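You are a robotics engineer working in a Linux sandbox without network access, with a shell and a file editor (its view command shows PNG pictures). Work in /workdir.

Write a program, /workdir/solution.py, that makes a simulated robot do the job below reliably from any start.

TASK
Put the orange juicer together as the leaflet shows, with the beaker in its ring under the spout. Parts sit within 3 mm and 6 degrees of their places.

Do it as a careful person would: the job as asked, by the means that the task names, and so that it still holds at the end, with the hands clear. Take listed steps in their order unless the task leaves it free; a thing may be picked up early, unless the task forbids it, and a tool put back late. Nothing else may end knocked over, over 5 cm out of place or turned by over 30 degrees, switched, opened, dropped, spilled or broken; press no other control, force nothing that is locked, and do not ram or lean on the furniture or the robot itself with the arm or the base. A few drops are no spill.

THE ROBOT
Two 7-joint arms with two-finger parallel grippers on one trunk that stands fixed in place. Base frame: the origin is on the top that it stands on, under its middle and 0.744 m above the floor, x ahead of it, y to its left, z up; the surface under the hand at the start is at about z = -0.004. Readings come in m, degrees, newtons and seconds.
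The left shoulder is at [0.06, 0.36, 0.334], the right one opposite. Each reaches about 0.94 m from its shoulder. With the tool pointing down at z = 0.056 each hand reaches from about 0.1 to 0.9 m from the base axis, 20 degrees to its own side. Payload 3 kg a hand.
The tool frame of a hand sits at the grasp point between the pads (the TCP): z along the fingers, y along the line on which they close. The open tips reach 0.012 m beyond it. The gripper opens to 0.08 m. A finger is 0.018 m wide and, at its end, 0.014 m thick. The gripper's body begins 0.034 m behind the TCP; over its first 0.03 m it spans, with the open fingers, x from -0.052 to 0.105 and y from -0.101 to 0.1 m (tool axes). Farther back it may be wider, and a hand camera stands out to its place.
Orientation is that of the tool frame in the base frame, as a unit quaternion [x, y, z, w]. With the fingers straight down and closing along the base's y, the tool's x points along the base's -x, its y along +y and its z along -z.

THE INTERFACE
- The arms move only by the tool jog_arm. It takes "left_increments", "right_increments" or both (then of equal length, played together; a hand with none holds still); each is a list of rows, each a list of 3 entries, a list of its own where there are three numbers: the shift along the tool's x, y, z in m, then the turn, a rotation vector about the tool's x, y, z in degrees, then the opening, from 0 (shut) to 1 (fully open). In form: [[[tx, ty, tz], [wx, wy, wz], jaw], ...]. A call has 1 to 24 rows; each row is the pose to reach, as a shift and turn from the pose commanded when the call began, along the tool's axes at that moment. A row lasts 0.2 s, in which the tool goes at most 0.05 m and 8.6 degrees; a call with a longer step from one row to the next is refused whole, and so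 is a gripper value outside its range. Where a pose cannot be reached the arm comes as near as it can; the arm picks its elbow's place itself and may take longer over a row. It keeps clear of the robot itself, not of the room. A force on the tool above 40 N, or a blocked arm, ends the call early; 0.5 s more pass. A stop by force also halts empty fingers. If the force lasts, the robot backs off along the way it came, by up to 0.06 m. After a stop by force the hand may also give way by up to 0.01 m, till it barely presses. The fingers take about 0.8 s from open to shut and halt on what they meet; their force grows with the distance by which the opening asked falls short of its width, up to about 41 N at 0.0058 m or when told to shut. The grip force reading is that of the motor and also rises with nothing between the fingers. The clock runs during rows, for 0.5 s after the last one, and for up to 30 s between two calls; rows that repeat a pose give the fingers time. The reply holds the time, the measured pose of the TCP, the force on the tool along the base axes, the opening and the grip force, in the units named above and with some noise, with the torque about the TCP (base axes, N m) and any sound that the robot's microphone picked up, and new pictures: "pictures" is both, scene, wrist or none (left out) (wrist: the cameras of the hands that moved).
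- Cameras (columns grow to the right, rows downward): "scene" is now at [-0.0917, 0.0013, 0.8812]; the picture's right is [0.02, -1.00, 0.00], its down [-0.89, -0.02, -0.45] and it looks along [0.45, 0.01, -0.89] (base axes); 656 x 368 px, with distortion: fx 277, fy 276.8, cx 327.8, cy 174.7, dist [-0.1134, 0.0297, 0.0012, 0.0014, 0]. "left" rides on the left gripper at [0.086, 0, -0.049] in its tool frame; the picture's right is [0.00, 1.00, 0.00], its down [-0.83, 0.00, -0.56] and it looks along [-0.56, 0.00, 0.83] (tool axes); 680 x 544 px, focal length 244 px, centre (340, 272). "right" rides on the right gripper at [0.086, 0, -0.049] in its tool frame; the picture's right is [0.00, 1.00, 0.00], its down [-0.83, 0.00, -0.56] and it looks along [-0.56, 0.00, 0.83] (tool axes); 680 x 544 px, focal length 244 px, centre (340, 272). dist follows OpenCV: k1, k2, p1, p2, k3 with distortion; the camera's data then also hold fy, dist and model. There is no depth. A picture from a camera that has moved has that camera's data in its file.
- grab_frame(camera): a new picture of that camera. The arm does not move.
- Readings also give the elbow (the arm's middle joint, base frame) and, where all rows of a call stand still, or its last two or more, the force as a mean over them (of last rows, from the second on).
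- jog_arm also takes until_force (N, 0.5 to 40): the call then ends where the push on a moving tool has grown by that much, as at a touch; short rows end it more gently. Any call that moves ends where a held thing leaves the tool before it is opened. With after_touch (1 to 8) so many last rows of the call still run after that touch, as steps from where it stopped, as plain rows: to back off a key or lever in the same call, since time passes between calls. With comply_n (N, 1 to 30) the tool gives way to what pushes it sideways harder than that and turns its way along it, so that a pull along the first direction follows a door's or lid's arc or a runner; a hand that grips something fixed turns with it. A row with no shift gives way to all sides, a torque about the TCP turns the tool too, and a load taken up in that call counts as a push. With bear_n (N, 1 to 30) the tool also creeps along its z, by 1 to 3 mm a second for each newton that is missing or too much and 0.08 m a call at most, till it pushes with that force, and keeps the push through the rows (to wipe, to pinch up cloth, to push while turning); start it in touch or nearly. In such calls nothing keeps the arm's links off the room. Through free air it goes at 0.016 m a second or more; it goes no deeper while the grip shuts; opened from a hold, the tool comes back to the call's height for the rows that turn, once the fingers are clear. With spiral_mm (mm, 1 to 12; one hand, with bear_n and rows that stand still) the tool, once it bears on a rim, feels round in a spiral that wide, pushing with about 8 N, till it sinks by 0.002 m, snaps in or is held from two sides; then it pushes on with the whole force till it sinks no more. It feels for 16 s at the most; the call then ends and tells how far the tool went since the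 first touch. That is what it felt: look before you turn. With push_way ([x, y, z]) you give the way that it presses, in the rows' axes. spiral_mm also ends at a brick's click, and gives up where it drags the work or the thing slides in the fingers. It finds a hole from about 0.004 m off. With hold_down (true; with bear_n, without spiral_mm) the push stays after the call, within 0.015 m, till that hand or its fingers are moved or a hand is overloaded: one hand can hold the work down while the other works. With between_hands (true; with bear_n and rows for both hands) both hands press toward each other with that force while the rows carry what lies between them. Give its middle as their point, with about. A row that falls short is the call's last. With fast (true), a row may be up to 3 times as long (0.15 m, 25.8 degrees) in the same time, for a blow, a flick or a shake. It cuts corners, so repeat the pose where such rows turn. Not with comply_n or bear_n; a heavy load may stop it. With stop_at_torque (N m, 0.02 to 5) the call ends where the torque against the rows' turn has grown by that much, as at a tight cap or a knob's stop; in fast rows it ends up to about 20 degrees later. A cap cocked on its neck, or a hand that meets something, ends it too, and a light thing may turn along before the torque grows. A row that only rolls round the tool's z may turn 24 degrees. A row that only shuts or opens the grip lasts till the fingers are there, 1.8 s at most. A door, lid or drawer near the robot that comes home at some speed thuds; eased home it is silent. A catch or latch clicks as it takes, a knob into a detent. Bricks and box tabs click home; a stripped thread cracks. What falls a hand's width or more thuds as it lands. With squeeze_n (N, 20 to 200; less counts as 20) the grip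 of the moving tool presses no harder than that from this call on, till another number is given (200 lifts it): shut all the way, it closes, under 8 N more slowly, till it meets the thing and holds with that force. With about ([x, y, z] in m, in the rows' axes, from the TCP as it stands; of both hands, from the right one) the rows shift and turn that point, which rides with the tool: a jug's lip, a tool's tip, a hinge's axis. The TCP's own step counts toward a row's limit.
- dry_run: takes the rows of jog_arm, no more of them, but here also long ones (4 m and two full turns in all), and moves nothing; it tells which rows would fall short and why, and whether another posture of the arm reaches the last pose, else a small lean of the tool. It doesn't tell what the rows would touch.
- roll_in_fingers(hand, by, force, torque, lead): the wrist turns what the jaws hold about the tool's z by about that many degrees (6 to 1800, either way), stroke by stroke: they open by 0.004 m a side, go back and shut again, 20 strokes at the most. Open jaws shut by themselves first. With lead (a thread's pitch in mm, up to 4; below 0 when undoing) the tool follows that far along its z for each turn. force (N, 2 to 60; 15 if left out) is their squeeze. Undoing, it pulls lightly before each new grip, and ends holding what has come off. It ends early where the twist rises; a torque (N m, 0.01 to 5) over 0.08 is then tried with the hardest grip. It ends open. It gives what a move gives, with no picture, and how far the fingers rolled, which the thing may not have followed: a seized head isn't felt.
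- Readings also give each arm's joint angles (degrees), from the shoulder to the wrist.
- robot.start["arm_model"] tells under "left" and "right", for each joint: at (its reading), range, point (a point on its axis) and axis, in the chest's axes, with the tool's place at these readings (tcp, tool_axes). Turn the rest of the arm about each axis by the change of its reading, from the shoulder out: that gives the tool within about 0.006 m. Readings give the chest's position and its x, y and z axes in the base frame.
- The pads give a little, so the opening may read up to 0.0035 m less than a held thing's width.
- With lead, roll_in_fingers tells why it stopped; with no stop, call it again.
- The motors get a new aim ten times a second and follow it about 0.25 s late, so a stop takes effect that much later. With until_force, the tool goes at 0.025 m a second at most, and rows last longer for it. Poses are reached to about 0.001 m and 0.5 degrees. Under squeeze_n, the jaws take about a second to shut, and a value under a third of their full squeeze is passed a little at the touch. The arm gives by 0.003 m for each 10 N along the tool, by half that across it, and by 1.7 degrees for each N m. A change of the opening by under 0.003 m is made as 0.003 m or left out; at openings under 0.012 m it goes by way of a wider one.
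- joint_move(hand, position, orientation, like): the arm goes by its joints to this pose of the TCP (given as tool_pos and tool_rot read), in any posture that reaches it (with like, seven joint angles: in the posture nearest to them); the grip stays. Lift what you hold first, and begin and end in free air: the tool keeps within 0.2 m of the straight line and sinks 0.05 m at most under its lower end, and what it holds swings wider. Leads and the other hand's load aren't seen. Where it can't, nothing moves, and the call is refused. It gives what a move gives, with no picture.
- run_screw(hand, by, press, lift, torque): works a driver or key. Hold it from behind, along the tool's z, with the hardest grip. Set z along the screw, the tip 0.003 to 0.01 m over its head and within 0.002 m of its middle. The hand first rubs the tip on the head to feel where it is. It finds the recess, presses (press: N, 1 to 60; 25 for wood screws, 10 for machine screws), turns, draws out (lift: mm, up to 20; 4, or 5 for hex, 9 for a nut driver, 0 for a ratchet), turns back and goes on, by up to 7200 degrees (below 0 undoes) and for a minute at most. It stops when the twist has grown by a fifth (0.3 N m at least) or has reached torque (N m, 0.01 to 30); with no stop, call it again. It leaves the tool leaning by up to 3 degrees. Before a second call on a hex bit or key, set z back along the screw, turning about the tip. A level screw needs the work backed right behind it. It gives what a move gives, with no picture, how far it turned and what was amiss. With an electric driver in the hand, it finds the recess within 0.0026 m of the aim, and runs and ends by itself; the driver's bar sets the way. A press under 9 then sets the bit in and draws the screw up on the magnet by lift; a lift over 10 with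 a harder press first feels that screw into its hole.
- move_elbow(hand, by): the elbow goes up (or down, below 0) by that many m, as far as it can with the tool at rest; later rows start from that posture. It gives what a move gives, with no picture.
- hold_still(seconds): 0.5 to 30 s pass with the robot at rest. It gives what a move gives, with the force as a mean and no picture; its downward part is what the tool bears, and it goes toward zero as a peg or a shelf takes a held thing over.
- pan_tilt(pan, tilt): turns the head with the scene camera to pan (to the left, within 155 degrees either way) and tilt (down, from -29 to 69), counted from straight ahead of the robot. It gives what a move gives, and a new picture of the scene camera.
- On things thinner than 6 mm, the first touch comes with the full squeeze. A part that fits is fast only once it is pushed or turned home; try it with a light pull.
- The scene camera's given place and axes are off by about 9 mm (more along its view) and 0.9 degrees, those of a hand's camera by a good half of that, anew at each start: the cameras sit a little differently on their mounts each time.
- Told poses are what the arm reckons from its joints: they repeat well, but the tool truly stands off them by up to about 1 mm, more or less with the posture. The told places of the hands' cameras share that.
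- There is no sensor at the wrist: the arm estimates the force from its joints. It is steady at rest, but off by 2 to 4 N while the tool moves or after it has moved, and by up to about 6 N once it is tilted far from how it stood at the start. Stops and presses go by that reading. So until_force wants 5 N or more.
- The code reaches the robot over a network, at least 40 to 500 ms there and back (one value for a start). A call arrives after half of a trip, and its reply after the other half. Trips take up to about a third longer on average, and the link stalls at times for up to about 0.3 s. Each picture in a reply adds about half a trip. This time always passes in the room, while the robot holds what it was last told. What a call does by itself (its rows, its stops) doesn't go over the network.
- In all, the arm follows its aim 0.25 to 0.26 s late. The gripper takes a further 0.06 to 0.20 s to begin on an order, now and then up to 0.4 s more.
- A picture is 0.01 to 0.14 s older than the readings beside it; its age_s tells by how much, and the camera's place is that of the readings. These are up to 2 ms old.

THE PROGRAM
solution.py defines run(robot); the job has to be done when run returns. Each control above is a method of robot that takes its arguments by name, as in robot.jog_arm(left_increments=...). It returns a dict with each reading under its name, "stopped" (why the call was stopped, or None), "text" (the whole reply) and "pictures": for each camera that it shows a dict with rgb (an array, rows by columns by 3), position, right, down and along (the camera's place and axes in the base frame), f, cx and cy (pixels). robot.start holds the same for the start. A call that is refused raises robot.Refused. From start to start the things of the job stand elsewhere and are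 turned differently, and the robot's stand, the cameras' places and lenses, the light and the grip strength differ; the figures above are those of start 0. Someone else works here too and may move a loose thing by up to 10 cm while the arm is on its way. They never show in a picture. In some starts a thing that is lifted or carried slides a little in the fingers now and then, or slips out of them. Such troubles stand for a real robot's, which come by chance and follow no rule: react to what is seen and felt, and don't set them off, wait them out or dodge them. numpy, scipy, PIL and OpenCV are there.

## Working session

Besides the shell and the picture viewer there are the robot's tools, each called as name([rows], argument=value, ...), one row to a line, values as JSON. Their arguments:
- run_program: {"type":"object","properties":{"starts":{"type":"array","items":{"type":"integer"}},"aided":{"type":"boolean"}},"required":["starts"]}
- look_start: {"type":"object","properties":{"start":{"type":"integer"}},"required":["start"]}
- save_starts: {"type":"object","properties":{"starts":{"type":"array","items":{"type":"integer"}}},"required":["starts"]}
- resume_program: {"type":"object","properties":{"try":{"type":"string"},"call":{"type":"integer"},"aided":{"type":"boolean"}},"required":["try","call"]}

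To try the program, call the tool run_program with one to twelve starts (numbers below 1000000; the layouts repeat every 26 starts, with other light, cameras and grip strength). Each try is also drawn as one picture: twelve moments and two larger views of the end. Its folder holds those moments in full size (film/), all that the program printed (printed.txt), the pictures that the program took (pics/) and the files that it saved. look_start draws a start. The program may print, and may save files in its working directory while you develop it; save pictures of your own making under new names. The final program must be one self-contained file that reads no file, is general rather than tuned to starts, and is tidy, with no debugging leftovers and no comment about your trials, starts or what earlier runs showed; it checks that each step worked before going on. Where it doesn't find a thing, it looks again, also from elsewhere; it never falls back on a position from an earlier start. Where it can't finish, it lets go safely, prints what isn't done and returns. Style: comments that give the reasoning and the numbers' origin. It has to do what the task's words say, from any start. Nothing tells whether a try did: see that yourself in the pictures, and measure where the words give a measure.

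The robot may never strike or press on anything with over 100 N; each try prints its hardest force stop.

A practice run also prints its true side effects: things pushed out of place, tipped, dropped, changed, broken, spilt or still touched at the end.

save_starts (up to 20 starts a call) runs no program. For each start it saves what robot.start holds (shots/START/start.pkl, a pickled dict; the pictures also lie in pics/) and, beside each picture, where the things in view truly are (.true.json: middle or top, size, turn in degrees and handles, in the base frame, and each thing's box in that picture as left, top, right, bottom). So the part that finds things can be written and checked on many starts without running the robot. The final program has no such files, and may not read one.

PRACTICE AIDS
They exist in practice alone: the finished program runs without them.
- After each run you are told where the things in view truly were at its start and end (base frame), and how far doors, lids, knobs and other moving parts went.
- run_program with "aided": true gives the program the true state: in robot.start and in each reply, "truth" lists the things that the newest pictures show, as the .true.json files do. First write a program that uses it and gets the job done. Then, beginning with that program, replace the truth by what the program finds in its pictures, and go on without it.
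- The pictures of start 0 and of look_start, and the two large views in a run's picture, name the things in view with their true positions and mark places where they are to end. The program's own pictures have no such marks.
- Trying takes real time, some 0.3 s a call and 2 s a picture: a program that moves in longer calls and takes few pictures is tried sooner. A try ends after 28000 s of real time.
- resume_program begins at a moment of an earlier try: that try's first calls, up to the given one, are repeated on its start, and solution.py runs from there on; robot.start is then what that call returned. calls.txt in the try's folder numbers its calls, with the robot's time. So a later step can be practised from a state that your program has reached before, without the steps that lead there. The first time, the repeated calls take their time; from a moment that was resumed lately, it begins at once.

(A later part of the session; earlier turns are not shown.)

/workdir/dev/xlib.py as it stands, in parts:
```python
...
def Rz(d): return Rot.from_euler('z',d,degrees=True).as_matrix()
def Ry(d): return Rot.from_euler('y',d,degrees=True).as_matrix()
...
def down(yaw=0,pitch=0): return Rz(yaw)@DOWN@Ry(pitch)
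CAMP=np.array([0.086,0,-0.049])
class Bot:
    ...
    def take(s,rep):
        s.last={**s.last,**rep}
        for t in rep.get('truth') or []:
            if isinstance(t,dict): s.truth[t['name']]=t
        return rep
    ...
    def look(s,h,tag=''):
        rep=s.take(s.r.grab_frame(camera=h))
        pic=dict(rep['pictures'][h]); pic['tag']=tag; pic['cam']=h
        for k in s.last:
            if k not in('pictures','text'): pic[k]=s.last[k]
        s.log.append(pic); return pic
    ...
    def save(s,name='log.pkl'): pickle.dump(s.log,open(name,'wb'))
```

View /tmp/m.png

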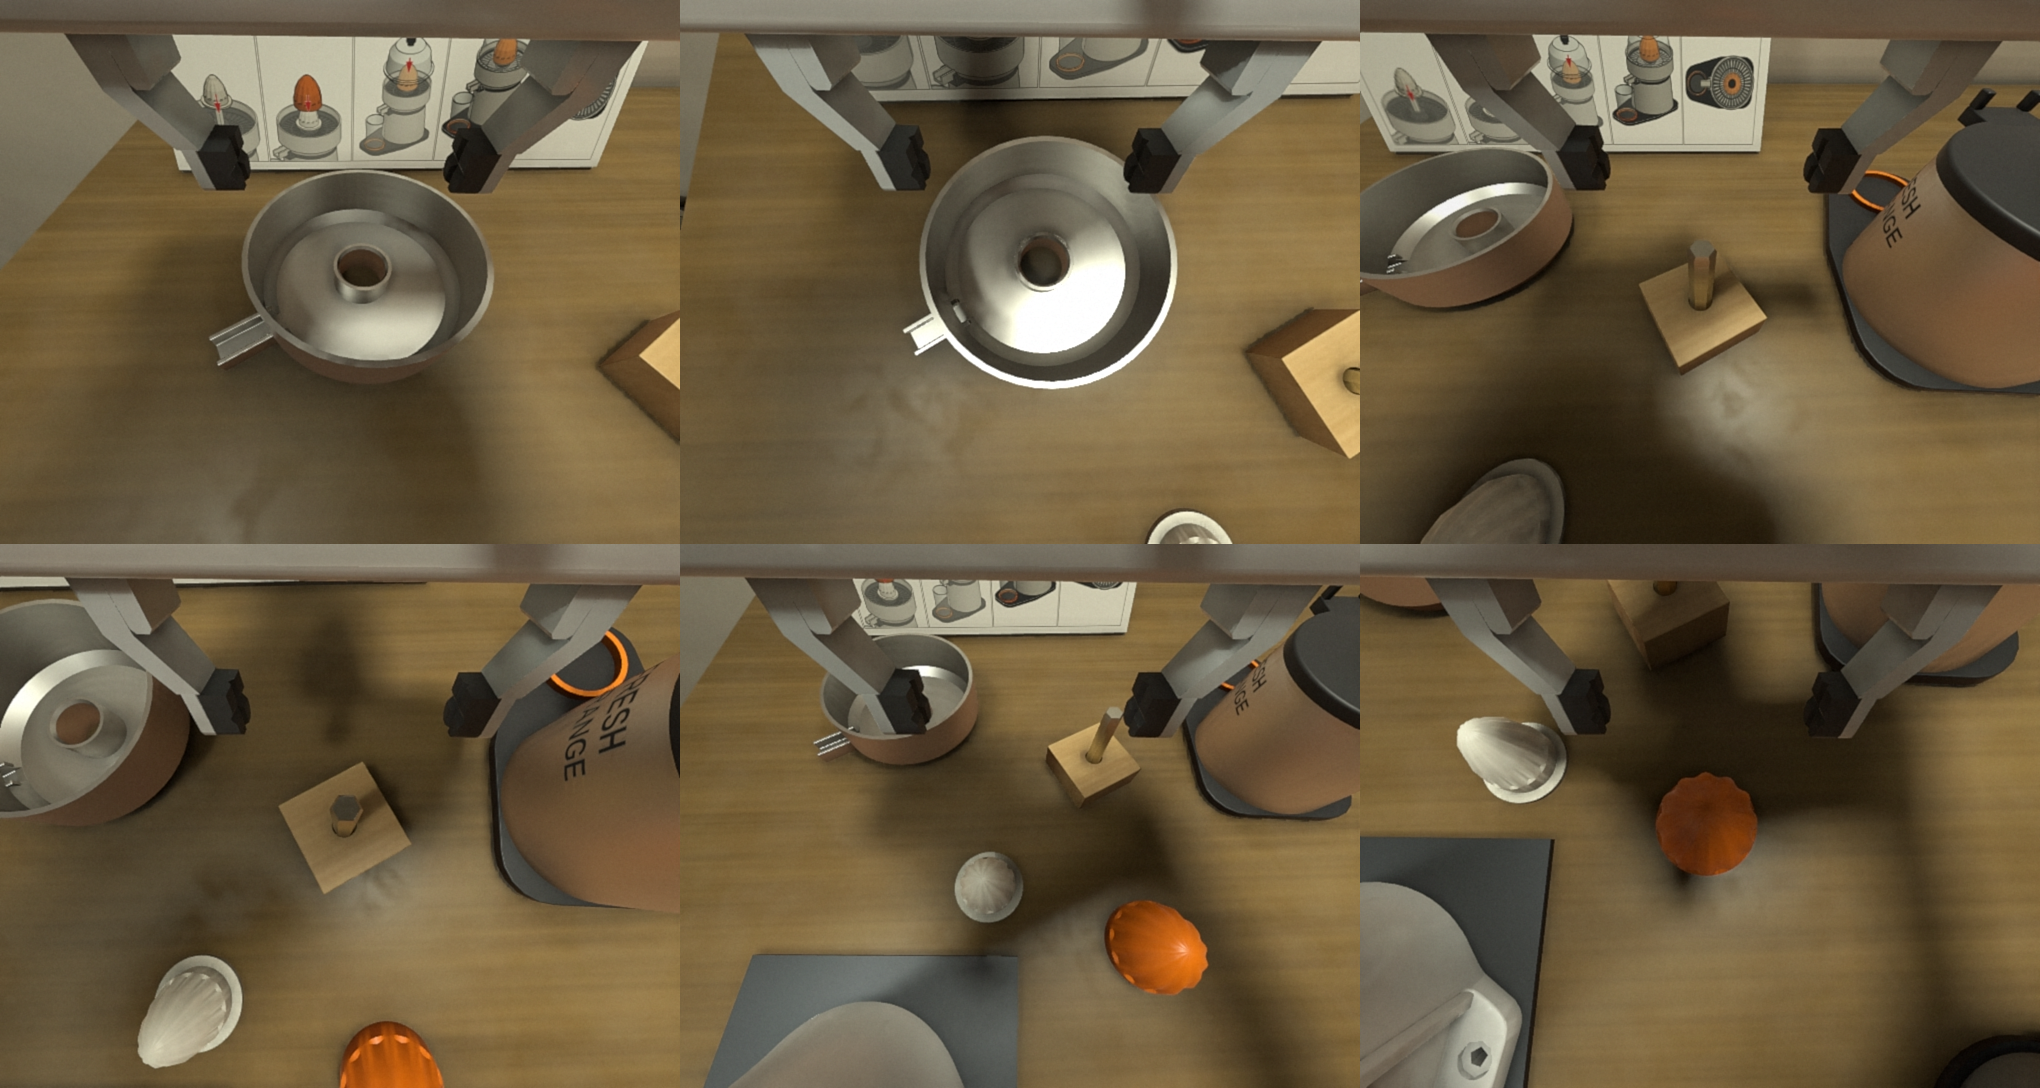

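View /tmp/m2.png

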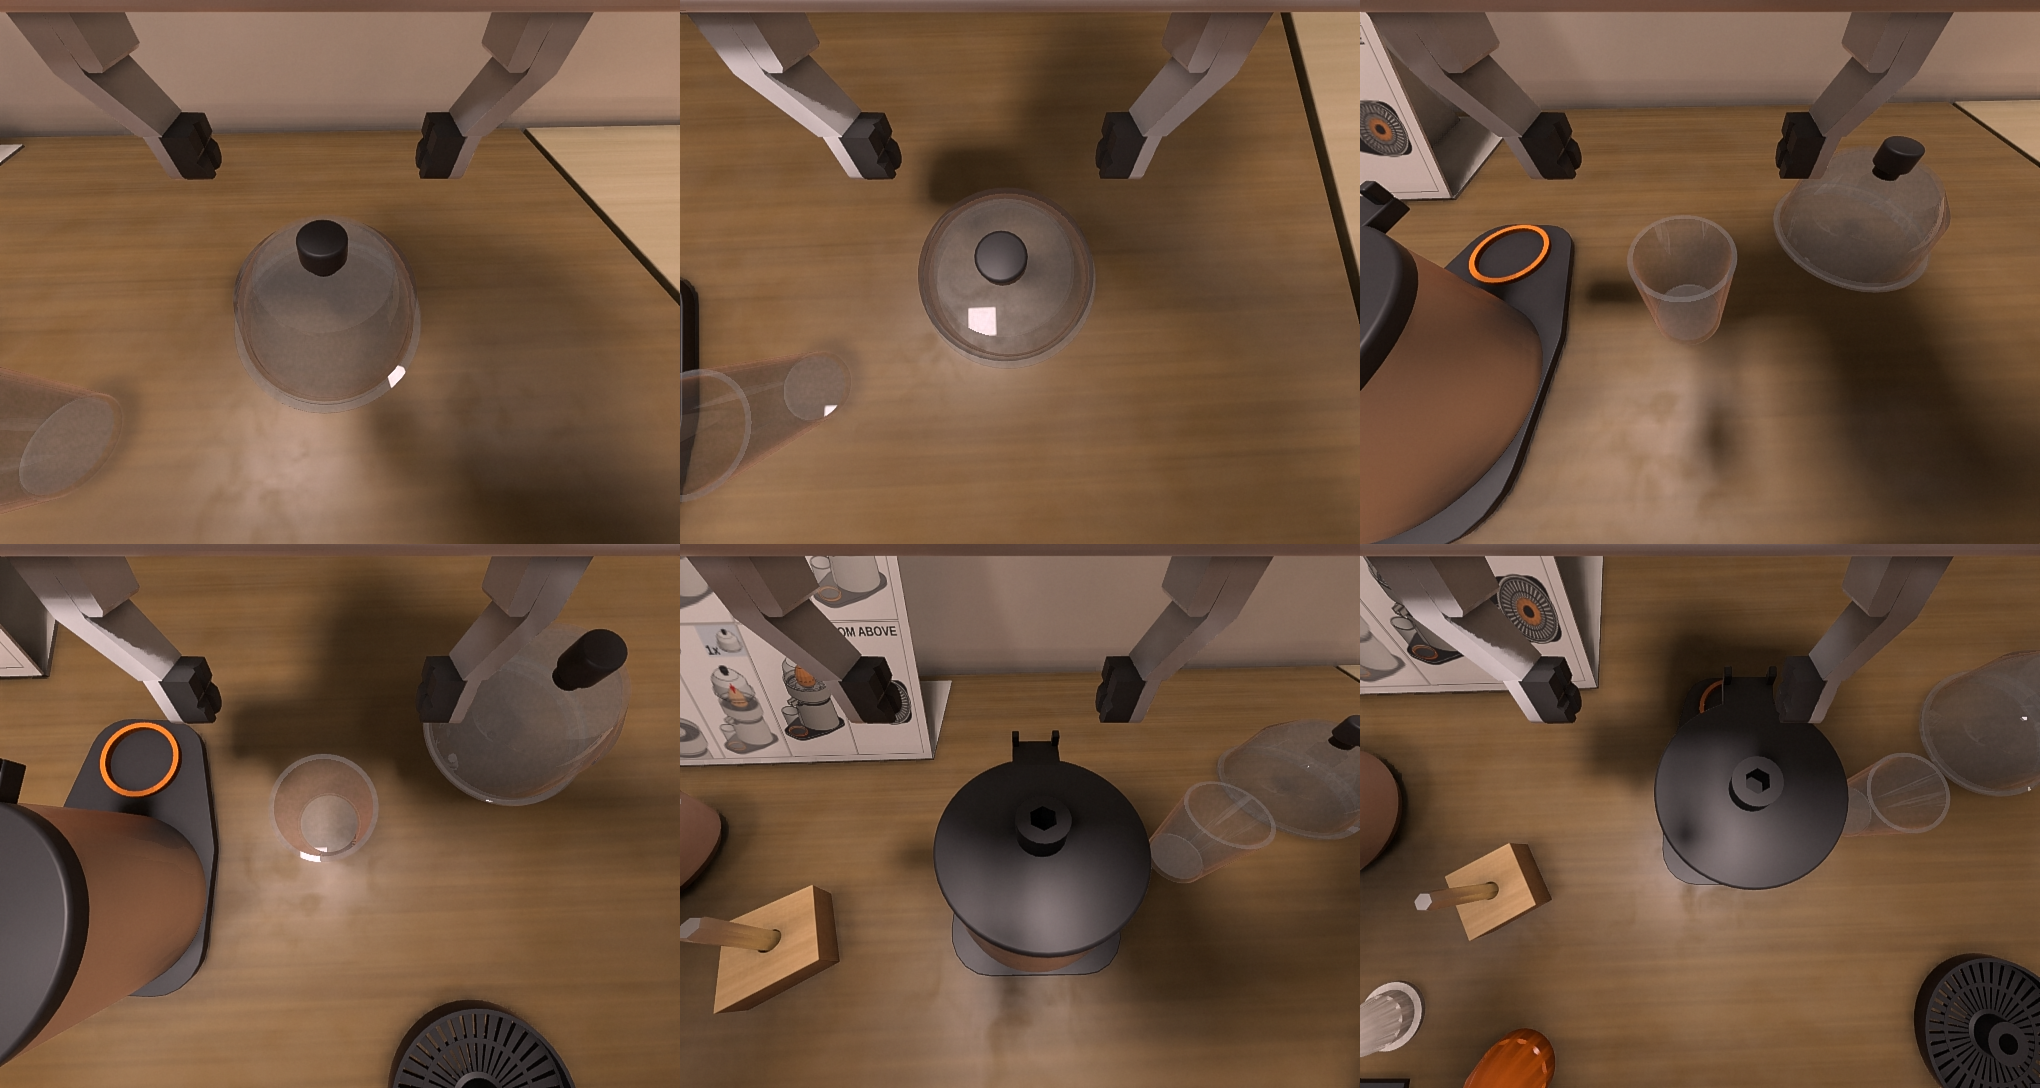

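```bash
cd /workdir/dev; cat > kin.py <<'EOF'
import numpy as np, pickle
from scipy.spatial.transform import Rotation as Rot
class Kin:
    def __init__(s,m,chest=np.array([0,0,0.334])):
        s.at=np.array(m['at']); s.rng=np.array(m['range']); s.pt=np.array(m['point'])+chest
        s.ax=np.array(m['axis']); s.ax/=np.linalg.norm(s.ax,axis=1)[:,None]
        s.tcp=np.array(m['tcp'])+chest; s.R=np.array(m['tool_axes']).T
    def fk(s,q):
        R=np.eye(3); t=np.zeros(3); P=[];A=[]
        for i in range(7):
            p=R@s.pt[i]+t; a=R@s.ax[i]; P.append(p);A.append(a)
            Ri=Rot.from_rotvec(a*np.radians(q[i]-s.at[i])).as_matrix()
            R=Ri@R; t=Ri@(t-p)+p
        return R@s.tcp+t,R@s.R,np.array(P),np.array(A)
if __name__=='__main__':
    st=pickle.load(open('/workdir/shots/0/start.pkl','rb'))
    K={h:Kin(st['arm_model'][h]) for h in('left','right')}
    np.set_printoptions(precision=4,suppress=True)
    for h in K:
        p,R,P,A=K[h].fk([0,0,0,0,0,0,0]); print(h,p,'\n',R,'\n',np.hstack([P,A]))
    L=pickle.load(open('/workdir/runs/005_start0/log.pkl','rb'))
    for p in L:
        h=p['cam']; t,R,P,A=K[h].fk(p[h+'_joint angles'])
        Rt=Rot.from_quat(p[h+'_tool_rot']).as_matrix()
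        print(h,(t-p[h+'_tool_pos'])*1000,np.degrees(Rot.from_matrix(R.T@Rt).magnitude()).round(2),P[3]-p[h+'_elbow'],Rt.T@(p['position']-p[h+'_tool_pos']),Rt.T@p['along'],Rt.T@p['right'],p[h+'_joint angles'])
    for i in range(0,26,3):
        st=pickle.load(open(f'/workdir/shots/{i}/start.pkl','rb'))
        for h in K:
            p=st['pictures'][h]; Rt=Rot.from_quat(st[h+'_tool_rot']).as_matrix()
            print(i,h,Rt.T@(p['position']-st[h+'_tool_pos']),Rt.T@p['along'],Rt.T@p['right'],p['f'],p['cx'],p['cy'],[k for k in p])
EOF
python3 kin.py; python3 -c "import torch" ; pip list 2>/dev/null | head -40
```

```text
left [-0.0279  0.36    1.2411] 
 [[ 1.     -0.0001  0.0001]
 [ 0.0001  1.     -0.0001]
 [-0.0001  0.0001  1.    ]] 
 [[ 0.06    0.36    0.334   0.      0.     -1.    ]
 [ 0.06    0.36    0.334  -0.      1.      0.    ]
 [ 0.06    0.36    0.65   -0.0001 -0.     -1.    ]
 [ 0.1425  0.36    0.6501  0.      1.     -0.    ]
 [ 0.0601  0.36    1.0341 -0.0002 -0.     -1.    ]
 [ 0.0601  0.36    1.0341 -0.0001  1.      0.    ]
 [-0.0278  0.36    1.1411 -0.0001  0.0001 -1.    ]]
right [-0.0279 -0.36    1.241 ] 
 [[ 1.      0.     -0.    ]
 [-0.      1.     -0.0001]
 [ 0.      0.0001  1.    ]] 
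 [[ 0.06   -0.36    0.334   0.      0.      1.    ]
 [ 0.06   -0.36    0.334  -0.      1.      0.    ]
 [ 0.06   -0.36    0.65   -0.     -0.      1.    ]
 [ 0.1425 -0.36    0.6501  0.      1.      0.    ]
 [ 0.0601 -0.36    1.0341  0.     -0.0001  1.    ]
 [ 0.0601 -0.36    1.0341  0.0001  1.      0.0001]
 [-0.0279 -0.36    1.141  -0.     -0.0001  1.    ]]
left [-0.5746 -0.3584 -0.5384] 0.05 [-0.0003  0.0004 -0.0002] [ 0.0857  0.0002 -0.0491] [-0.5645  0.0007  0.8253] [ 0.0011  1.     -0.0001] [1.6, -12.2, -14.5, 150.4, 0.1, 26.8, -13.5]
left [0.0375 0.1672 0.212 ] 0.11 [-0.0005  0.0004 -0.0004] [ 0.0856  0.0004 -0.049 ] [-0.5636  0.0009  0.826 ] [0.002  1.     0.0003] [5.4, -13.7, -2.7, 152.1, -2.5, 26.5, 5.0]
left [0.1356 0.1117 0.0657] 0.12 [-0.0001  0.0003  0.0004] [ 0.0855  0.0007 -0.0486] [-0.563  -0.0006  0.8265] [0.0003 1.     0.001 ] [8.9, -10.0, 8.9, 147.9, -6.6, 27.7, 23.6]
left [-0.0178 -0.7149  0.3041] 0.14 [ 0.0002 -0.0005  0.0004] [ 0.0854  0.0005 -0.0488] [-0.5626  0.0012  0.8266] [ 0.0018  1.     -0.0003] [6.6, -0.2, -16.6, 159.4, 22.9, 6.4, -32.7]
left [-0.608   0.0844 -0.5811] 0.1 [-0.0003  0.0004  0.0002] [ 0.0857  0.0002 -0.0488] [-0.5627 -0.0008  0.8267] [0.0008 1.     0.0015] [6.8, -1.6, -5.6, 162.1, -10.5, 4.6, 11.5]
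left [ 0.0976  0.7299 -0.1954] 0.17 [0.0003 0.0003 0.0003] [ 0.0854  0.0005 -0.0488] [-0.5631  0.0004  0.8263] [0.0014 1.     0.0006] [12.4, 1.1, 3.4, 156.6, -25.4, 9.1, 40.7]
left [-0.4118  0.0418 -0.1516] 0.14 [-0.0002  0.0003  0.0006] [ 0.0855  0.0005 -0.0488] [-0.5622  0.0005  0.827 ] [0.0016 1.     0.0005] [11.3, -4.6, -17.7, 170.5, -5.1, 13.8, -1.4]
left [-0.3764 -0.1024 -0.3068] 0.11 [ 0.0003 -0.0004  0.0003] [ 0.0855  0.0007 -0.0492] [-0.5592 -0.0012  0.8291] [0.0006 1.     0.0019] [12.8, 9.7, -15.8, 147.7, 1.5, 48.1, -4.3]
left [-0.2004  0.3317 -0.2982] 0.1 [-0.0002 -0.0001 -0.0006] [ 0.0854  0.0005 -0.0487] [-0.5646  0.0006  0.8253] [ 0.0003  1.     -0.0006] [28.3, -8.3, 4.0, 171.2, 3.2, 17.0, 29.2]
left [ 0.2865  0.6223 -0.0706] 0.14 [-0.0004 -0.0004  0.0003] [ 0.0856  0.0007 -0.0486] [-0.5644 -0.0013  0.8254] [0.0004 1.     0.0019] [27.4, 6.7, -1.8, 151.8, 14.9, 45.1, 12.9]
left [-0.1675  0.2208 -0.3588] 0.05 [-0.0002  0.0002 -0.0004] [ 0.0856  0.0008 -0.0491] [-0.5626  0.0001  0.8268] [-0.0003  1.     -0.0003] [-25.7, -98.5, 71.9, 173.9, 72.8, 100.5, -19.7]
left [-0.1309  0.0666 -0.2128] 0.1 [0.0003 0.0004 0.0001] [ 0.0859  0.0002 -0.049 ] [-0.5645  0.0018  0.8254] [ 0.0024  1.     -0.0005] [-33.6, -86.5, 83.8, 173.2, 78.2, 97.7, -27.2]
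left [-0.1237  0.0821 -0.2307] 0.08 [-0.0003  0.0003 -0.0002] [ 0.0855  0.0005 -0.0489] [-0.5628 -0.0006  0.8266] [0.001  1.     0.0014] [-32.0, -98.7, 85.3, 173.6, 81.2, 108.9, -26.9]
left [-0.3465  0.0723 -0.1668] 0.04 [ 0.0004 -0.0003  0.0006] [ 0.0857  0.0007 -0.0491] [-0.5638 -0.0002  0.8259] [0.0008 1.     0.0008] [-30.3, -81.9, 98.5, 164.1, 89.6, 103.9, -14.3]
right [-0.3431  0.4179 -0.1733] 0.05 [-0.0002  0.0004  0.0002] [ 0.0867  0.0005 -0.0479] [-0.5636 -0.0009  0.8261] [-0.0007  1.      0.0006] [77.6, -98.8, -55.3, 173.9, -56.2, 102.5, 72.3]
right [ 0.2084 -0.2261 -0.0851] 0.13 [ 0.0003 -0.0005  0.0003] [ 0.0868  0.0001 -0.0483] [-0.5629  0.0009  0.8265] [0.0016 1.     0.    ] [79.0, -98.6, -61.2, 173.6, -59.2, 102.8, 73.9]
right [-0.113   0.2498  0.0479] 0.1 [-0.0004 -0.0003  0.0001] [ 0.0869  0.0003 -0.048 ] [-0.5639  0.0003  0.8257] [-0.0003  1.     -0.0005] [98.8, -76.1, -92.1, 144.2, -83.6, 77.5, 62.1]
right [-0.0372  0.0724 -0.1492] 0.08 [-0.0002  0.0002  0.0005] [ 0.0868  0.0005 -0.0482] [-0.5634 -0.      0.8262] [0.0006 1.     0.0007] [113.7, -77.2, -96.1, 122.2, -61.9, 93.0, 53.0]
right [0.836  0.006  0.2024] 0.07 [-0.0003  0.0004  0.0002] [ 0.0864  0.0004 -0.0481] [-0.5626 -0.0005  0.8267] [-0.0002  1.      0.0005] [119.1, -69.6, -92.2, 147.8, -80.7, 71.6, 85.2]
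right [-0.1006  0.1248  0.0574] 0.1 [-0.0002  0.     -0.0003] [ 0.0861 -0.0003 -0.0475] [-0.5614  0.001   0.8276] [0.0024 1.     0.0005] [127.5, -75.5, -96.8, 129.7, -58.6, 83.1, 70.8]
right [0.6789 0.2652 0.352 ] 0.01 [0.     0.0004 0.0005] [ 0.0864  0.0004 -0.0477] [-0.5634 -0.0001  0.8261] [0.0014 1.     0.0009] [147.7, -63.8, -92.3, 131.3, -71.2, 71.1, 95.4]
right [-0.4321  0.1021 -0.4366] 0.02 [ 0.0003  0.0001 -0.0006] [ 0.0866  0.0005 -0.0475] [-0.5639  0.0001  0.8258] [-0.0007  1.     -0.0005] [151.5, -74.2, -95.6, 115.7, -52.8, 81.6, 80.4]
0 left [ 0.0854  0.0002 -0.0492] [-0.5623  0.0004  0.8269] [ 0.0001  1.     -0.0003] 244.5 340.0 272.0 ['position', 'right', 'down', 'along', 'f', 'cx', 'cy', 'age_s', 'rgb']
0 right [ 0.0867  0.0005 -0.0478] [-0.5629 -0.0009  0.8266] [0.0002 1.     0.0012] 244.5 340.0 272.0 ['position', 'right', 'down', 'along', 'f', 'cx', 'cy', 'age_s', 'rgb']
3 left [ 0.0854  0.0004 -0.0493] [-0.5607 -0.0001  0.828 ] [-0.0012  1.     -0.0006] 244.5 340.0 272.0 ['position', 'right', 'down', 'along', 'f', 'cx', 'cy', 'age_s', 'rgb']
3 right [ 0.0867  0.0004 -0.0479] [-0.562  -0.0009  0.8272] [-0.0003  1.      0.0008] 244.5 340.0 272.0 ['position', 'right', 'down', 'along', 'f', 'cx', 'cy', 'age_s', 'rgb']
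6 left [ 0.0853  0.0004 -0.0491] [-0.563  -0.0001  0.8264] [-0.0003  1.     -0.0002] 244.5 340.0 272.0 ['position', 'right', 'down', 'along', 'f', 'cx', 'cy', 'age_s', 'rgb']
6 right [ 0.0865  0.0004 -0.0477] [-0.5624  0.0007  0.8269] [-0.001   1.     -0.0015] 244.5 340.0 272.0 ['position', 'right', 'down', 'along', 'f', 'cx', 'cy', 'age_s', 'rgb']
9 left [ 0.0851  0.0006 -0.0491] [-0.5619  0.0013  0.8272] [ 0.0005  1.     -0.0012] 244.5 340.0 272.0 ['position', 'right', 'down', 'along', 'f', 'cx', 'cy', 'age_s', 'rgb']
9 right [ 0.0866  0.0001 -0.0479] [-0.5623  0.0017  0.8269] [ 0.      1.     -0.0021] 244.5 340.0 272.0 ['position', 'right', 'down', 'along', 'f', 'cx', 'cy', 'age_s', 'rgb']
12 left [ 0.0853  0.0011 -0.049 ] [-0.5631 -0.0005  0.8264] [-0.0012  1.     -0.0001] 244.5 340.0 272.0 ['position', 'right', 'down', 'along', 'f', 'cx', 'cy', 'age_s', 'rgb']
12 right [ 0.0867  0.0005 -0.0479] [-0.5629 -0.0009  0.8266] [-0.0003  1.      0.0009] 244.5 340.0 272.0 ['position', 'right', 'down', 'along', 'f', 'cx', 'cy', 'age_s', 'rgb']
15 left [ 0.0855  0.0002 -0.0489] [-0.5614 -0.0008  0.8276] [0.0003 1.     0.0011] 244.5 340.0 272.0 ['position', 'right', 'down', 'along', 'f', 'cx', 'cy', 'age_s', 'rgb']
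15 right [ 0.0865  0.0003 -0.0481] [-0.5623  0.      0.8269] [0.0005 1.     0.0004] 244.5 340.0 272.0 ['position', 'right', 'down', 'along', 'f', 'cx', 'cy', 'age_s', 'rgb']
18 left [ 0.0855  0.0006 -0.0491] [-0.5624 -0.0005  0.8268] [0.0005 1.     0.0009] 244.5 340.0 272.0 ['position', 'right', 'down', 'along', 'f', 'cx', 'cy', 'age_s', 'rgb']
18 right [ 0.0866  0.0005 -0.0479] [-0.562  -0.0007  0.8271] [0.0006 1.     0.0013] 244.5 340.0 272.0 ['position', 'right', 'down', 'along', 'f', 'cx', 'cy', 'age_s', 'rgb']
21 left [ 0.0854  0.0004 -0.0492] [-0.5606 -0.0008  0.8281] [-0.0004  1.      0.0006] 244.5 340.0 272.0 ['position', 'right', 'down', 'along', 'f', 'cx', 'cy', 'age_s', 'rgb']
21 right [ 0.0865  0.0006 -0.048 ] [-0.5608 -0.0001  0.8279] [-0.0003  1.      0.    ] 244.5 340.0 272.0 ['position', 'right', 'down', 'along', 'f', 'cx', 'cy', 'age_s', 'rgb']
24 left [ 0.0858  0.0006 -0.0491] [-0.5611  0.0012  0.8277] [ 0.0008  1.     -0.0008] 244.5 340.0 272.0 ['position', 'right', 'down', 'along', 'f', 'cx', 'cy', 'age_s', 'rgb']
24 right [ 0.087   0.0004 -0.0478] [-0.5607  0.0007  0.828 ] [ 0.0001  1.     -0.0007] 244.5 340.0 272.0 ['position', 'right', 'down', 'along', 'f', 'cx', 'cy', 'age_s', 'rgb']Traceback (most recent call last):
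  File "<string>", line 1, in <module>
    import torch
ModuleNotFoundError: No module named 'torch'
```

View /workdir/runs/005_start0/film.png

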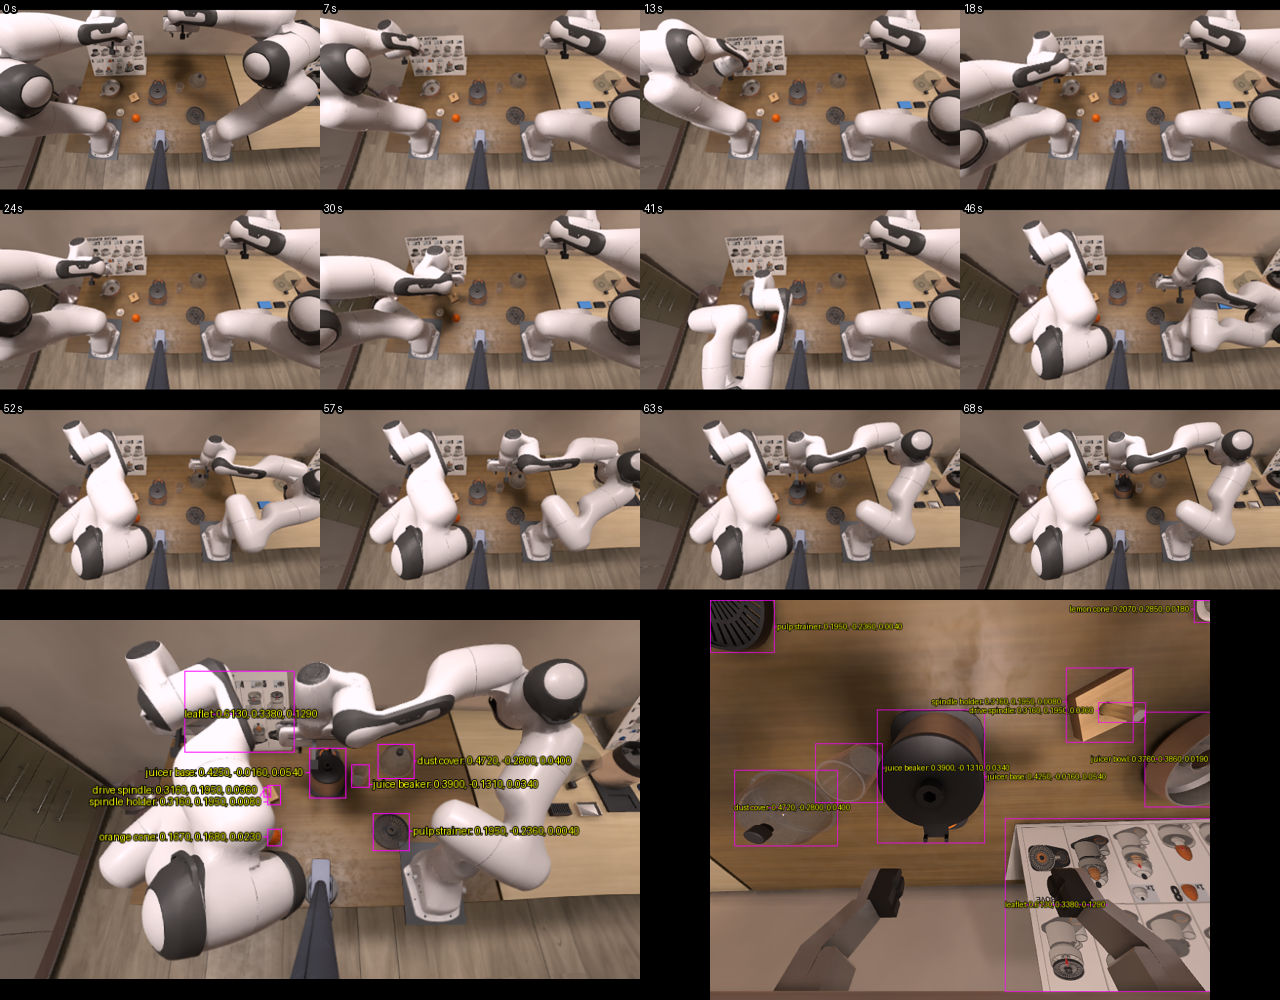

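```bash
cd /workdir/dev; cat > xkin.py <<'EOF'
SHOULDER={'left':np.array([0.06,0.36,0.334]),'right':np.array([0.06,-0.36,0.334])}
MIRROR={'left':np.array([-1,1,-1,1,-1,1,-1.]),'right':np.ones(7)}
LIMITS=np.array([[-164,164],[-99,99],[-164,164],[6,174],[-164,164],[-33,179],[-209,119.]])
UPPER=np.array([0.0825,0,0.316]); FORE=np.array([-0.0825,0,0.384]); HAND=np.array([-0.088,0,0.207])
def rot(axis,deg):
    a=np.radians(np.asarray(deg,float)); i,j=(axis+1)%3,(axis+2)%3
    R=np.zeros(a.shape+(3,3)); R[...,axis,axis]=1
    R[...,i,i]=R[...,j,j]=np.cos(a); R[...,j,i]=np.sin(a); R[...,i,j]=-np.sin(a)
    return R
def fk(h,q):
    q=np.asarray(q,float)*MIRROR[h]
    R3=rot(2,q[...,0])@rot(1,q[...,1])@rot(2,q[...,2]); E=SHOULDER[h]+R3@UPPER
    R4=R3@rot(1,q[...,3]); W=E+R4@FORE
    R5=R4@rot(2,q[...,4]); R6=R5@rot(1,q[...,5])
    return W+R6@HAND,R6@rot(2,q[...,6]),E,W
def ik(h,p,R,q7=np.arange(-205,116,4.)):
    m=MIRROR[h]; R6=R@rot(2,-q7*m[6]); v=SHOULDER[h]-(p-R6@HAND)
    lu,lf=np.linalg.norm(UPPER),np.linalg.norm(FORE)
    out=[]
    with np.errstate(invalid='ignore'):
        q4=np.degrees(np.arctan2(UPPER[0],UPPER[2])-np.arctan2(FORE[0],FORE[2])+np.arccos(((v*v).sum(1)-lu*lu-lf*lf)/(2*lu*lf)))
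        v4=-(rot(1,-q4)@UPPER+FORE); v6=np.einsum('nji,nj->ni',R6,v)
        for s in(1,-1):
            q6=np.degrees(np.arctan2(-v6[:,0],v6[:,2])+s*np.arccos(v4[:,2]/np.hypot(v6[:,0],v6[:,2])))
            w=np.einsum('nij,nj->ni',rot(1,q6),v6)
            q5=np.degrees(np.arctan2(0,v4[:,0])-np.arctan2(w[:,1],w[:,0]))
            R3=R6@rot(1,-q6)@rot(2,-q5)@rot(1,-q4)
            for t in(1,-1):
                q2=t*np.degrees(np.arccos(np.clip(R3[:,2,2],-1,1)))
                q1=np.degrees(np.arctan2(t*R3[:,1,2],t*R3[:,0,2])); q3=np.degrees(np.arctan2(t*R3[:,2,1],-t*R3[:,2,0]))
                out.append(np.stack([q1,q2,q3,q4,q5,q6,q7*m[6]],1)*m)
    q=np.array(out); mid=LIMITS.mean(1)
    return (q-mid+180)%360-180+mid
def margin(q): return np.nan_to_num(np.minimum(q-LIMITS[:,0],LIMITS[:,1]-q).min(-1),nan=-99)
def best_q(h,p,R,near=None):
    q=ik(h,np.array(p),R).reshape(-1,7); q=q[margin(q)>1]
    if not len(q): return None
    E=fk(h,q)[2]
    c=-np.minimum(margin(q),15)*2-E[:,2]*300+0.05*np.abs(q[:,2])+0.05*np.abs(q[:,4])+0.05*np.abs(q[:,0])
    if near is not None: c=c+0.05*np.abs(q-near).sum(1)
    return q[c.argmin()]
EOF
cat > t1.py <<'EOF'
exec(open('xlib.py').read()+open('xkin.py').read())
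np.set_printoptions(precision=1,suppress=True,linewidth=200)
L=pickle.load(open('/workdir/runs/005_start0/log.pkl','rb'))
for p in L[::4]:
    h=p['cam']; q=np.array(p[h+'_joint angles']); t,R,E,W=fk(h,q)
    print((t-p[h+'_tool_pos'])*1000, np.nanmin(np.abs(ik(h,t,R,q[6:7])-q).max(-1)))
for xy in [(0.207,0.285),(0.023,0.169),(0.089,0.208),(0.152,0.254),(0.167,0.168),(0.222,0.337),(0.3,0.3)]:
    for z in (0.01,0.08,0.15,0.25,0.35):
        q=best_q('left',[*xy,z],down(-45)); print(xy,z,q,None if q is None else (fk('left',q)[2]*100,margin(q)))
EOF
python3 t1.py
```

```text
[-0.6 -0.4 -0.5] 7.460698725481052e-14
[-0.6  0.1 -0.6] 9.059419880941277e-14
[-0.1  0.3 -0.3] 5.684341886080802e-14
[-0.1 -0.1 -0.2] 1.7053025658242404e-13
[-0.1  0.2  0.1] 7.105427357601002e-14
[0.6 0.2 0.4] 9.947598300641403e-14
(0.207, 0.285) 0.01 [  47.2   19.2   -5.6  164.6  153.9    4.2 -157. ] (array([18.9, 23.2, 60.5]), np.float64(9.350746607361941))
(0.207, 0.285) 0.08 [ -37.2    4.8   74.7  167.8  157.   -11.9 -165. ] (array([14.6, 32.6, 64.7]), np.float64(6.244045084250729))
(0.207, 0.285) 0.15 [  69.5  -18.1  -32.9  168.   159.6  -28.9 -169. ] (array([ 9.1, 40.6, 65.6]), np.float64(4.1176921680431775))
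(0.207, 0.285) 0.25 None None
(0.207, 0.285) 0.35 [ 28.1 -82.6  -0.7 169.9  -0.7  92.7 -17. ] (array([-20.6,  50.4,  45.7]), np.float64(4.1046750032384125))
(0.023, 0.169) 0.01 [  86.    20.2    1.3  160.5 -148.8    0.9 -169. ] (array([ 7.1, 17.4, 60.2]), np.float64(13.489903253398836))
(0.023, 0.169) 0.08 [ 51.9   8.   60.  163.4 150.9 -14.3 -85. ] (array([ 5.6, 24.9, 64.1]), np.float64(10.601999331788164))
(0.023, 0.169) 0.15 [  46.5  -14.7   45.6  162.9 -158.3  -29.3 -153. ] (array([ 0. , 33.7, 65.4]), np.float64(3.686167929192038))
(0.023, 0.169) 0.25 None None
(0.023, 0.169) 0.35 [ 99.8 -74.3   0.8 167.9   0.8  86.4  55. ] (array([10.7, 63.8, 49.9]), np.float64(6.0777977248278034))
(0.089, 0.208) 0.01 [  57.7   18.9    6.7  166.  -155.8    5.3 -185. ] (array([14.8, 20.3, 60.6]), np.float64(7.961754828977405))
(0.089, 0.208) 0.08 [   2.3    4.2   87.8  169.5  157.7  -11.2 -113. ] (array([ 8.3, 27.7, 64.9]), np.float64(4.520999412363153))
(0.089, 0.208) 0.15 [  37.3  -20.1   31.3  170.  -158.5  -29.1 -177. ] (array([ 0. , 35.2, 65.5]), np.float64(3.853006818748838))
(0.089, 0.208) 0.25 None None
(0.089, 0.208) 0.35 [ 80.1 -85.5  -0.6 170.4  -0.6  95.   35. ] (array([ 0.8, 66.4, 44.1]), np.float64(3.5500031320734706))
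(0.152, 0.254) 0.01 [  73.6   18.6   -8.7  168.2  157.2    7.1 -137. ] (array([12.2, 19.3, 60.7]), np.float64(5.81199132573704))
(0.152, 0.254) 0.08 [ -31.    -3.5   69.7  171.6 -161.1  -10.2 -205. ] (array([10.8, 29.8, 65.1]), np.float64(2.4272163430821365))
(0.152, 0.254) 0.15 [  13.1  -21.8   25.5  172.2 -160.8  -29.  -205. ] (array([ 0.5, 33.6, 65.5]), np.float64(1.7707109834980201))
(0.152, 0.254) 0.25 None None
(0.152, 0.254) 0.35 [ 47.9 -89.6   0.7 171.1   0.7  98.5   3. ] (array([-15.2,  59.3,  41.9]), np.float64(2.899301934872142))
(0.167, 0.168) 0.01 [  75.2   20.8    1.5  158.7  136.6   -0.8 -105. ] (array([10.6, 17.7, 60. ]), np.float64(15.342726447938986))
(0.167, 0.168) 0.08 [  19.4   10.6   51.5  159.1  149.4  -16.5 -125. ] (array([14.1, 26.3, 63.5]), np.float64(14.59885901301061))
(0.167, 0.168) 0.15 [  -3.6  -11.3   57.2  158.  -160.5  -29.6 -189. ] (array([ 4.6, 29. , 65.3]), np.float64(3.437050930771136))
(0.167, 0.168) 0.25 None None
(0.167, 0.168) 0.35 [ 59.8 -67.4   0.9 165.8   0.8  81.6  15. ] (array([-7.2, 58.4, 53.1]), np.float64(8.174080304794103))
(0.222, 0.337) 0.01 [ -11.9   19.2    5.6  164.8 -154.5    4.3  103. ] (array([23.9, 39. , 60.5]), np.float64(9.231631140658635))
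(0.222, 0.337) 0.08 [ -56.8    4.6   75.1  167.9  157.8  -11.8 -185. ] (array([15.2, 35.5, 64.7]), np.float64(6.10719138143088))
(0.222, 0.337) 0.15 [ -32.9  -18.    31.7  168.1 -160.3  -28.8  115. ] (array([ 5.8, 30.7, 65.6]), np.float64(3.73058760239644))
(0.222, 0.337) 0.25 None None
(0.222, 0.337) 0.35 [  8.  -83.    0.1 170.    0.1  93.  -37. ] (array([-24.1,  40.2,  45.5]), np.float64(4.0233442956508725))
(0.3, 0.3) 0.01 [  -2.2   20.7   -2.1  158.9 -116.2   -0.8   67. ] (array([24.9, 37. , 60. ]), np.float64(15.063238576046189))
(0.3, 0.3) 0.08 [ -22.2   13.6   45.3  154.1  148.9  -18.9 -173. ] (array([20.3, 35.5, 62.8]), np.float64(14.143785692179819))
(0.3, 0.3) 0.15 [  99.6  -10.9  -78.3  153.2  158.7  -30.8 -185. ] (array([14.7, 38.9, 64.7]), np.float64(2.191677736475171))
(0.3, 0.3) 0.25 [-25.2 -69.6  44.4 172.9  42.8  74.8 -65. ] (array([-16.5,  19. ,  49.9]), np.float64(1.1443030057548071))
(0.3, 0.3) 0.35 [ 11.3 -60.3   2.2 163.2   2.   77.1 -33. ] (array([-17. ,  40.3,  56.2]), np.float64(10.849004934480291))
```

```bash
cd /workdir/dev; cat > xgo.py <<'EOF'
HANDPTS=np.array([[x,y,z] for x in(-0.05,0,0.05) for y in(-0.1,-0.05,0,0.05,0.1) for z in(-0.034,-0.1)]+[[0.105,y,z] for y in(-0.03,0.03) for z in(-0.034,-0.08)]+[[0,y,0.012] for y in(-0.05,0,0.05)])
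def clear(b,h,qs,skip=()):
    p,R,E,W=fk(h,qs); P=(p[:,None]+HANDPTS@R.transpose(0,2,1)).reshape(-1,3)
    d=P[:,2].min()+0.005
    for n,t in b.truth.items():
        if n in skip: continue
        l=(P-t['centre'])@Rz(t['yaw']); e=np.abs(l)-np.array(t['size'])/2
        d=min(d,np.linalg.norm(np.maximum(e,0),axis=1).min())
    return d
def goto(b,h,p,R,quiet=True):
    q0=np.array(b.last[h+'_joint angles']); q=ik(h,np.array(p),R).reshape(-1,7); q=q[margin(q)>2]
    if not len(q): print('no ik',h,p); return False
    E=fk(h,q)[2]
    c=-np.minimum(margin(q),15)*2-E[:,2]*300+0.05*np.abs(q[:,2])+0.05*np.abs(q[:,4])+0.05*np.abs(q[:,0])+0.05*np.abs(q-q0).sum(1)
    q1=q[c.argmin()]
    if clear(b,h,q1[None])<0.005: print('blocked goal',h,p); return False
    def ok(a,c): return clear(b,h,np.linspace(a,c,30))>0.004
    def lifted(q,k):
        q=q.copy(); q[1]-=k; q[5]+=k*0.5; return q
    for k in (0,15,30,45,60):
        path=[q1] if k==0 else [lifted(q0,k),lifted(q1,k),q1]
        if all(ok(a,c) and margin(c)>1 for a,c in zip([q0]+path,path)): break
    else: print('no path',h,p); return False
    for q in path:
        t,Rt,_,_=fk(h,q); t0=b.last['time']
        try: rep=b.take(b.r.joint_move(hand=h,position=list(t),orientation=list(Rot.from_matrix(Rt).as_quat()),like=list(q)))
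        except b.r.Refused as e: print('refused',h,np.round(q),e); return False
        if not quiet or rep['stopped'] or np.abs(np.array(rep[h+'_joint angles'])-q).max()>3: print(h,'want',np.round(q),'got',rep[h+'_joint angles'],'dq',np.round(np.abs(q-q0).max()),'dt',round(rep['time']-t0,1),rep['stopped'],np.round((np.array(rep[h+'_tool_pos'])-t)*1000,1))
        q0=q
    return True
def view(b,h,target,yaw,pitch,dist,tag,off=0,quiet=True):
    R=down(yaw,pitch); al=R@Ry(off)@np.array([-0.5623,0,0.8269])
    if goto(b,h,np.array(target)-al*dist-R@CAMP,R,quiet):
        b.take(b.r.hold_still(seconds=0.5)); return b.look(h,tag)
EOF
cat > x2.py <<'EOF'
def run(robot):
    b=Bot(robot)
    T=lambda n,z: np.array(b.truth[n]['centre'][:2]+[z])
    goto(b,'left',[0.25,0.62,0.35],down(45),False)
    print(b.last['text'])
    r=robot.dry_run(right_increments=[[[0.2,0,0.1],[0,0,0],1],[[0.25,0,0.2],[0,0,90],1],[[0.35,0.3,0.2],[0,0,90],1],[[0.35,0.7,0.2],[0,0,90],1]]); print(r)
    h='right'
    for yaw,pitch,d in ((0,0,0.2),(70,0,0.2),(-70,0,0.2),(0,25,0.18),(0,-20,0.24),(-120,-10,0.22),(120,10,0.2)):
        view(b,h,T('juicer base',0.08),yaw,pitch,d,'base',quiet=False)
    for yaw,pitch,d in ((0,0,0.13),(0,-25,0.14),(60,20,0.12)):
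        view(b,h,T('juice beaker',0.05),yaw,pitch,d,'beaker')
    for yaw,pitch,d in ((0,0,0.13),(60,10,0.12),(-60,-20,0.14),(0,30,0.12)):
        view(b,h,T('pulp strainer',0.01),yaw,pitch,d,'strainer',quiet=False)
    for yaw,pitch,d in ((0,0,0.16),(-30,-30,0.18),(60,20,0.16)):
        view(b,h,T('dust cover',0.05),yaw,pitch,d,'cover')
    goto(b,'right',[0.25,-0.62,0.35],down(-45),False)
    b.look('scene','scene')
    h='left'
    for yaw,pitch,d in ((0,0,0.2),(70,0,0.2),(-70,0,0.2),(0,25,0.18),(0,-20,0.24),(-120,-10,0.22)):
        view(b,h,T('juicer base',0.08),yaw,pitch,d,'base')
    for yaw,pitch,d in ((0,0,0.15),(60,-20,0.15),(-60,20,0.15),(0,30,0.14)):
        view(b,h,T('juicer bowl',0.02),yaw,pitch,d,'bowl')
    for n,z in (('drive spindle',0.05),('lemon cone',0.02),('orange cone',0.03)):
        for yaw,pitch,d in ((0,0,0.12),(-60,-25,0.13),(60,-25,0.13),(-90,25,0.11)):
            view(b,h,T(n,z),yaw,pitch,d,n)
    goto(b,'left',[0.35,0.25,0.3],down(0),False)
    for yaw in (0,90):
        goto(b,'left',[0.35,0.15,0.3],down(yaw),False)
        view(b,'right',[0.35,0.15,0.36],90,-56,0.3,'hand')
    view(b,'right',[0.0,0.0,0.3],140,-45,0.4,'pole')
    view(b,'right',[0.06,0.36,0.15],110,-35,0.5,'armbase')
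    b.save()
EOF
cat xlib.py xkin.py xgo.py x2.py > ../solution.py
```

```text
(no output)
```

run_program(starts=[22], aided=true)

```text
start 22: the program ran to its end; ended at 199 s after 126 calls; force stops 0; side effects: none; picture: runs/006_start22/film.png
truly, at the start (base frame, m): juicer base middle [0.309, 0.003, 0.057], turned -92.0 degrees; juice beaker middle [0.083, 0.073, 0.036], turned -4.0 degrees; drive spindle middle [0.215, 0.16, 0.039], turned -113.0 degrees; juicer bowl middle [0.24, 0.41, 0.021], turned 9.0 degrees; pulp strainer middle [0.26, -0.313, 0.007], turned 5.0 degrees; lemon cone middle [0.371, 0.18, 0.02], turned -54.0 degrees; orange cone middle [0.19, -0.171, 0.026], turned -49.0 degrees; dust cover middle [0.573, -0.276, 0.043], turned -132.0 degrees; leaflet middle [0.58, 0.305, 0.131], turned -86.0 degrees
truly, at the end (base frame, m): juicer base middle [0.228, -0.049, 0.057], turned -94.0 degrees; juice beaker middle [0.083, 0.073, 0.036], turned -4.0 degrees; drive spindle middle [0.215, 0.16, 0.039], turned -113.0 degrees; juicer bowl middle [0.24, 0.41, 0.021], turned 9.0 degrees; pulp strainer middle [0.26, -0.313, 0.007], turned 5.0 degrees; lemon cone middle [0.371, 0.18, 0.02], turned -54.0 degrees; orange cone middle [0.19, -0.171, 0.026], turned -49.0 degrees; spindle holder middle [0.215, 0.16, 0.011], turned -113.0 degrees; leaflet middle [0.58, 0.305, 0.131], turned -86.0 degrees
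4.1, -2.4, 40.0, 11.0] dq 28.0 dt 1.6 None [ 0.2 -0.1  0.3]
right want [ 82.   4. -68. 149. -56.  12. 103.] got [77.7, 3.7, -64.3, 149.0, -57.5, 12.5, 104.1] dq 92.0 dt 3.0 None [-0.2  0.2  0.7]
right want [ 83.   5. -69. 149. -55.  12. 103.] got [86.0, 5.8, -72.0, 149.4, -53.9, 11.3, 102.2] dq 15.0 dt 1.5 None [-0.   0.3 -0.5]
right want [-54. -43.   0. 154.   0.  68.  -9.] got [-54.6, -42.5, 0.6, 154.2, 0.6, 68.5, -9.4] dq 69.0 dt 3.1 None [-0.4 -0.3  0.1]
left want [ -24.   12.   93.  141.  -38.   54. -193.] got [-23.7, 15.0, 92.6, 141.2, -41.2, 56.2, -190.6] dq 264.0 dt 7.0 None [0.  0.1 0.1]
refused left [  85.  -68.  -89.  165.  151.   13. -157.] it found no way there; nothing moved
no ik left [0.22794585 0.38912161 0.09107588]
no path left [0.25360934 0.38642794 0.08994379]
left want [ 66.  -2. -78. 167. -11.  44.  -1.] got [61.9, -1.4, -73.1, 166.7, -9.7, 43.9, -1.7] dq 87.0 dt 3.3 None [-0.6  0.5 -0.2]
no path left [0.233524 0.16     0.100228]
left want [  54.  -13.    4.  172.  160.    4. -161.] got [50.1, -13.1, 10.9, 172.2, 157.1, 4.6, -155.4] dq 170.0 dt 5.0 None [-0.2 -0.2  0.4]
left want [  50.  -28.   11.  172.  157.   12. -155.] got [48.4, -28.3, 14.0, 172.3, 155.8, 12.3, -152.3] dq 15.0 dt 1.6 None [-0.3  0.2 -0.3]
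left want [ 77. -13. -15. 161. -17.  48. -13.] got [72.3, -12.2, -10.4, 161.1, -15.8, 47.4, -14.1] dq 192.0 dt 5.4 None [ 0.   0.  -0.1]
left want [ 77.   2. -15. 161. -17.  40. -13.] got [71.3, 2.5, -9.7, 161.0, -18.0, 40.3, -12.4] dq 15.0 dt 1.3 None [ 0.1 -0.3  0.1]
no path left [0.36448519 0.19128399 0.07846848]
blocked goal left [0.371      0.14038275 0.04782281]
blocked goal left [ 0.208524 -0.171     0.080228]
blocked goal left [ 0.18348519 -0.15971601  0.08846848]
no path left [ 0.18348519 -0.18228399  0.08846848]
blocked goal left [ 0.19       -0.21061725  0.05782281]
left want [121.  13. -70. 160.   9.  28. 102.] got [122.9, 14.3, -71.4, 159.9, 12.2, 27.6, 100.1] dq 15.0 dt 1.5 None [-0.4 -0.1 -0.4]
left want [ 24. -58.  -3. 162.  -3.  68.  23.] got [23.2, -57.7, -2.7, 161.8, -1.8, 68.4, 22.3] dq 97.0 dt 3.7 None [-0.1  0.6  0.1]
left want [ 24. -43.  -3. 162.  -3.  61.  23.] got [23.2, -42.6, -2.6, 161.8, -1.8, 60.9, 22.4] dq 15.0 dt 1.3 None [0.  0.3 0.1]
left want [ 34. -32.   2. 155.   1.  57.  35.] got [32.9, -32.0, 3.0, 154.9, 1.9, 57.2, 34.6] dq 13.0 dt 1.1 None [-0.5 -0.2 -0.7]
left want [ -6. -41.  40. 153.  28.  63. 103.] got [-5.1, -40.8, 39.1, 153.6, 27.6, 62.9, 103.4] dq 69.0 dt 2.7 None [-0.   0.1 -0.4]
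```

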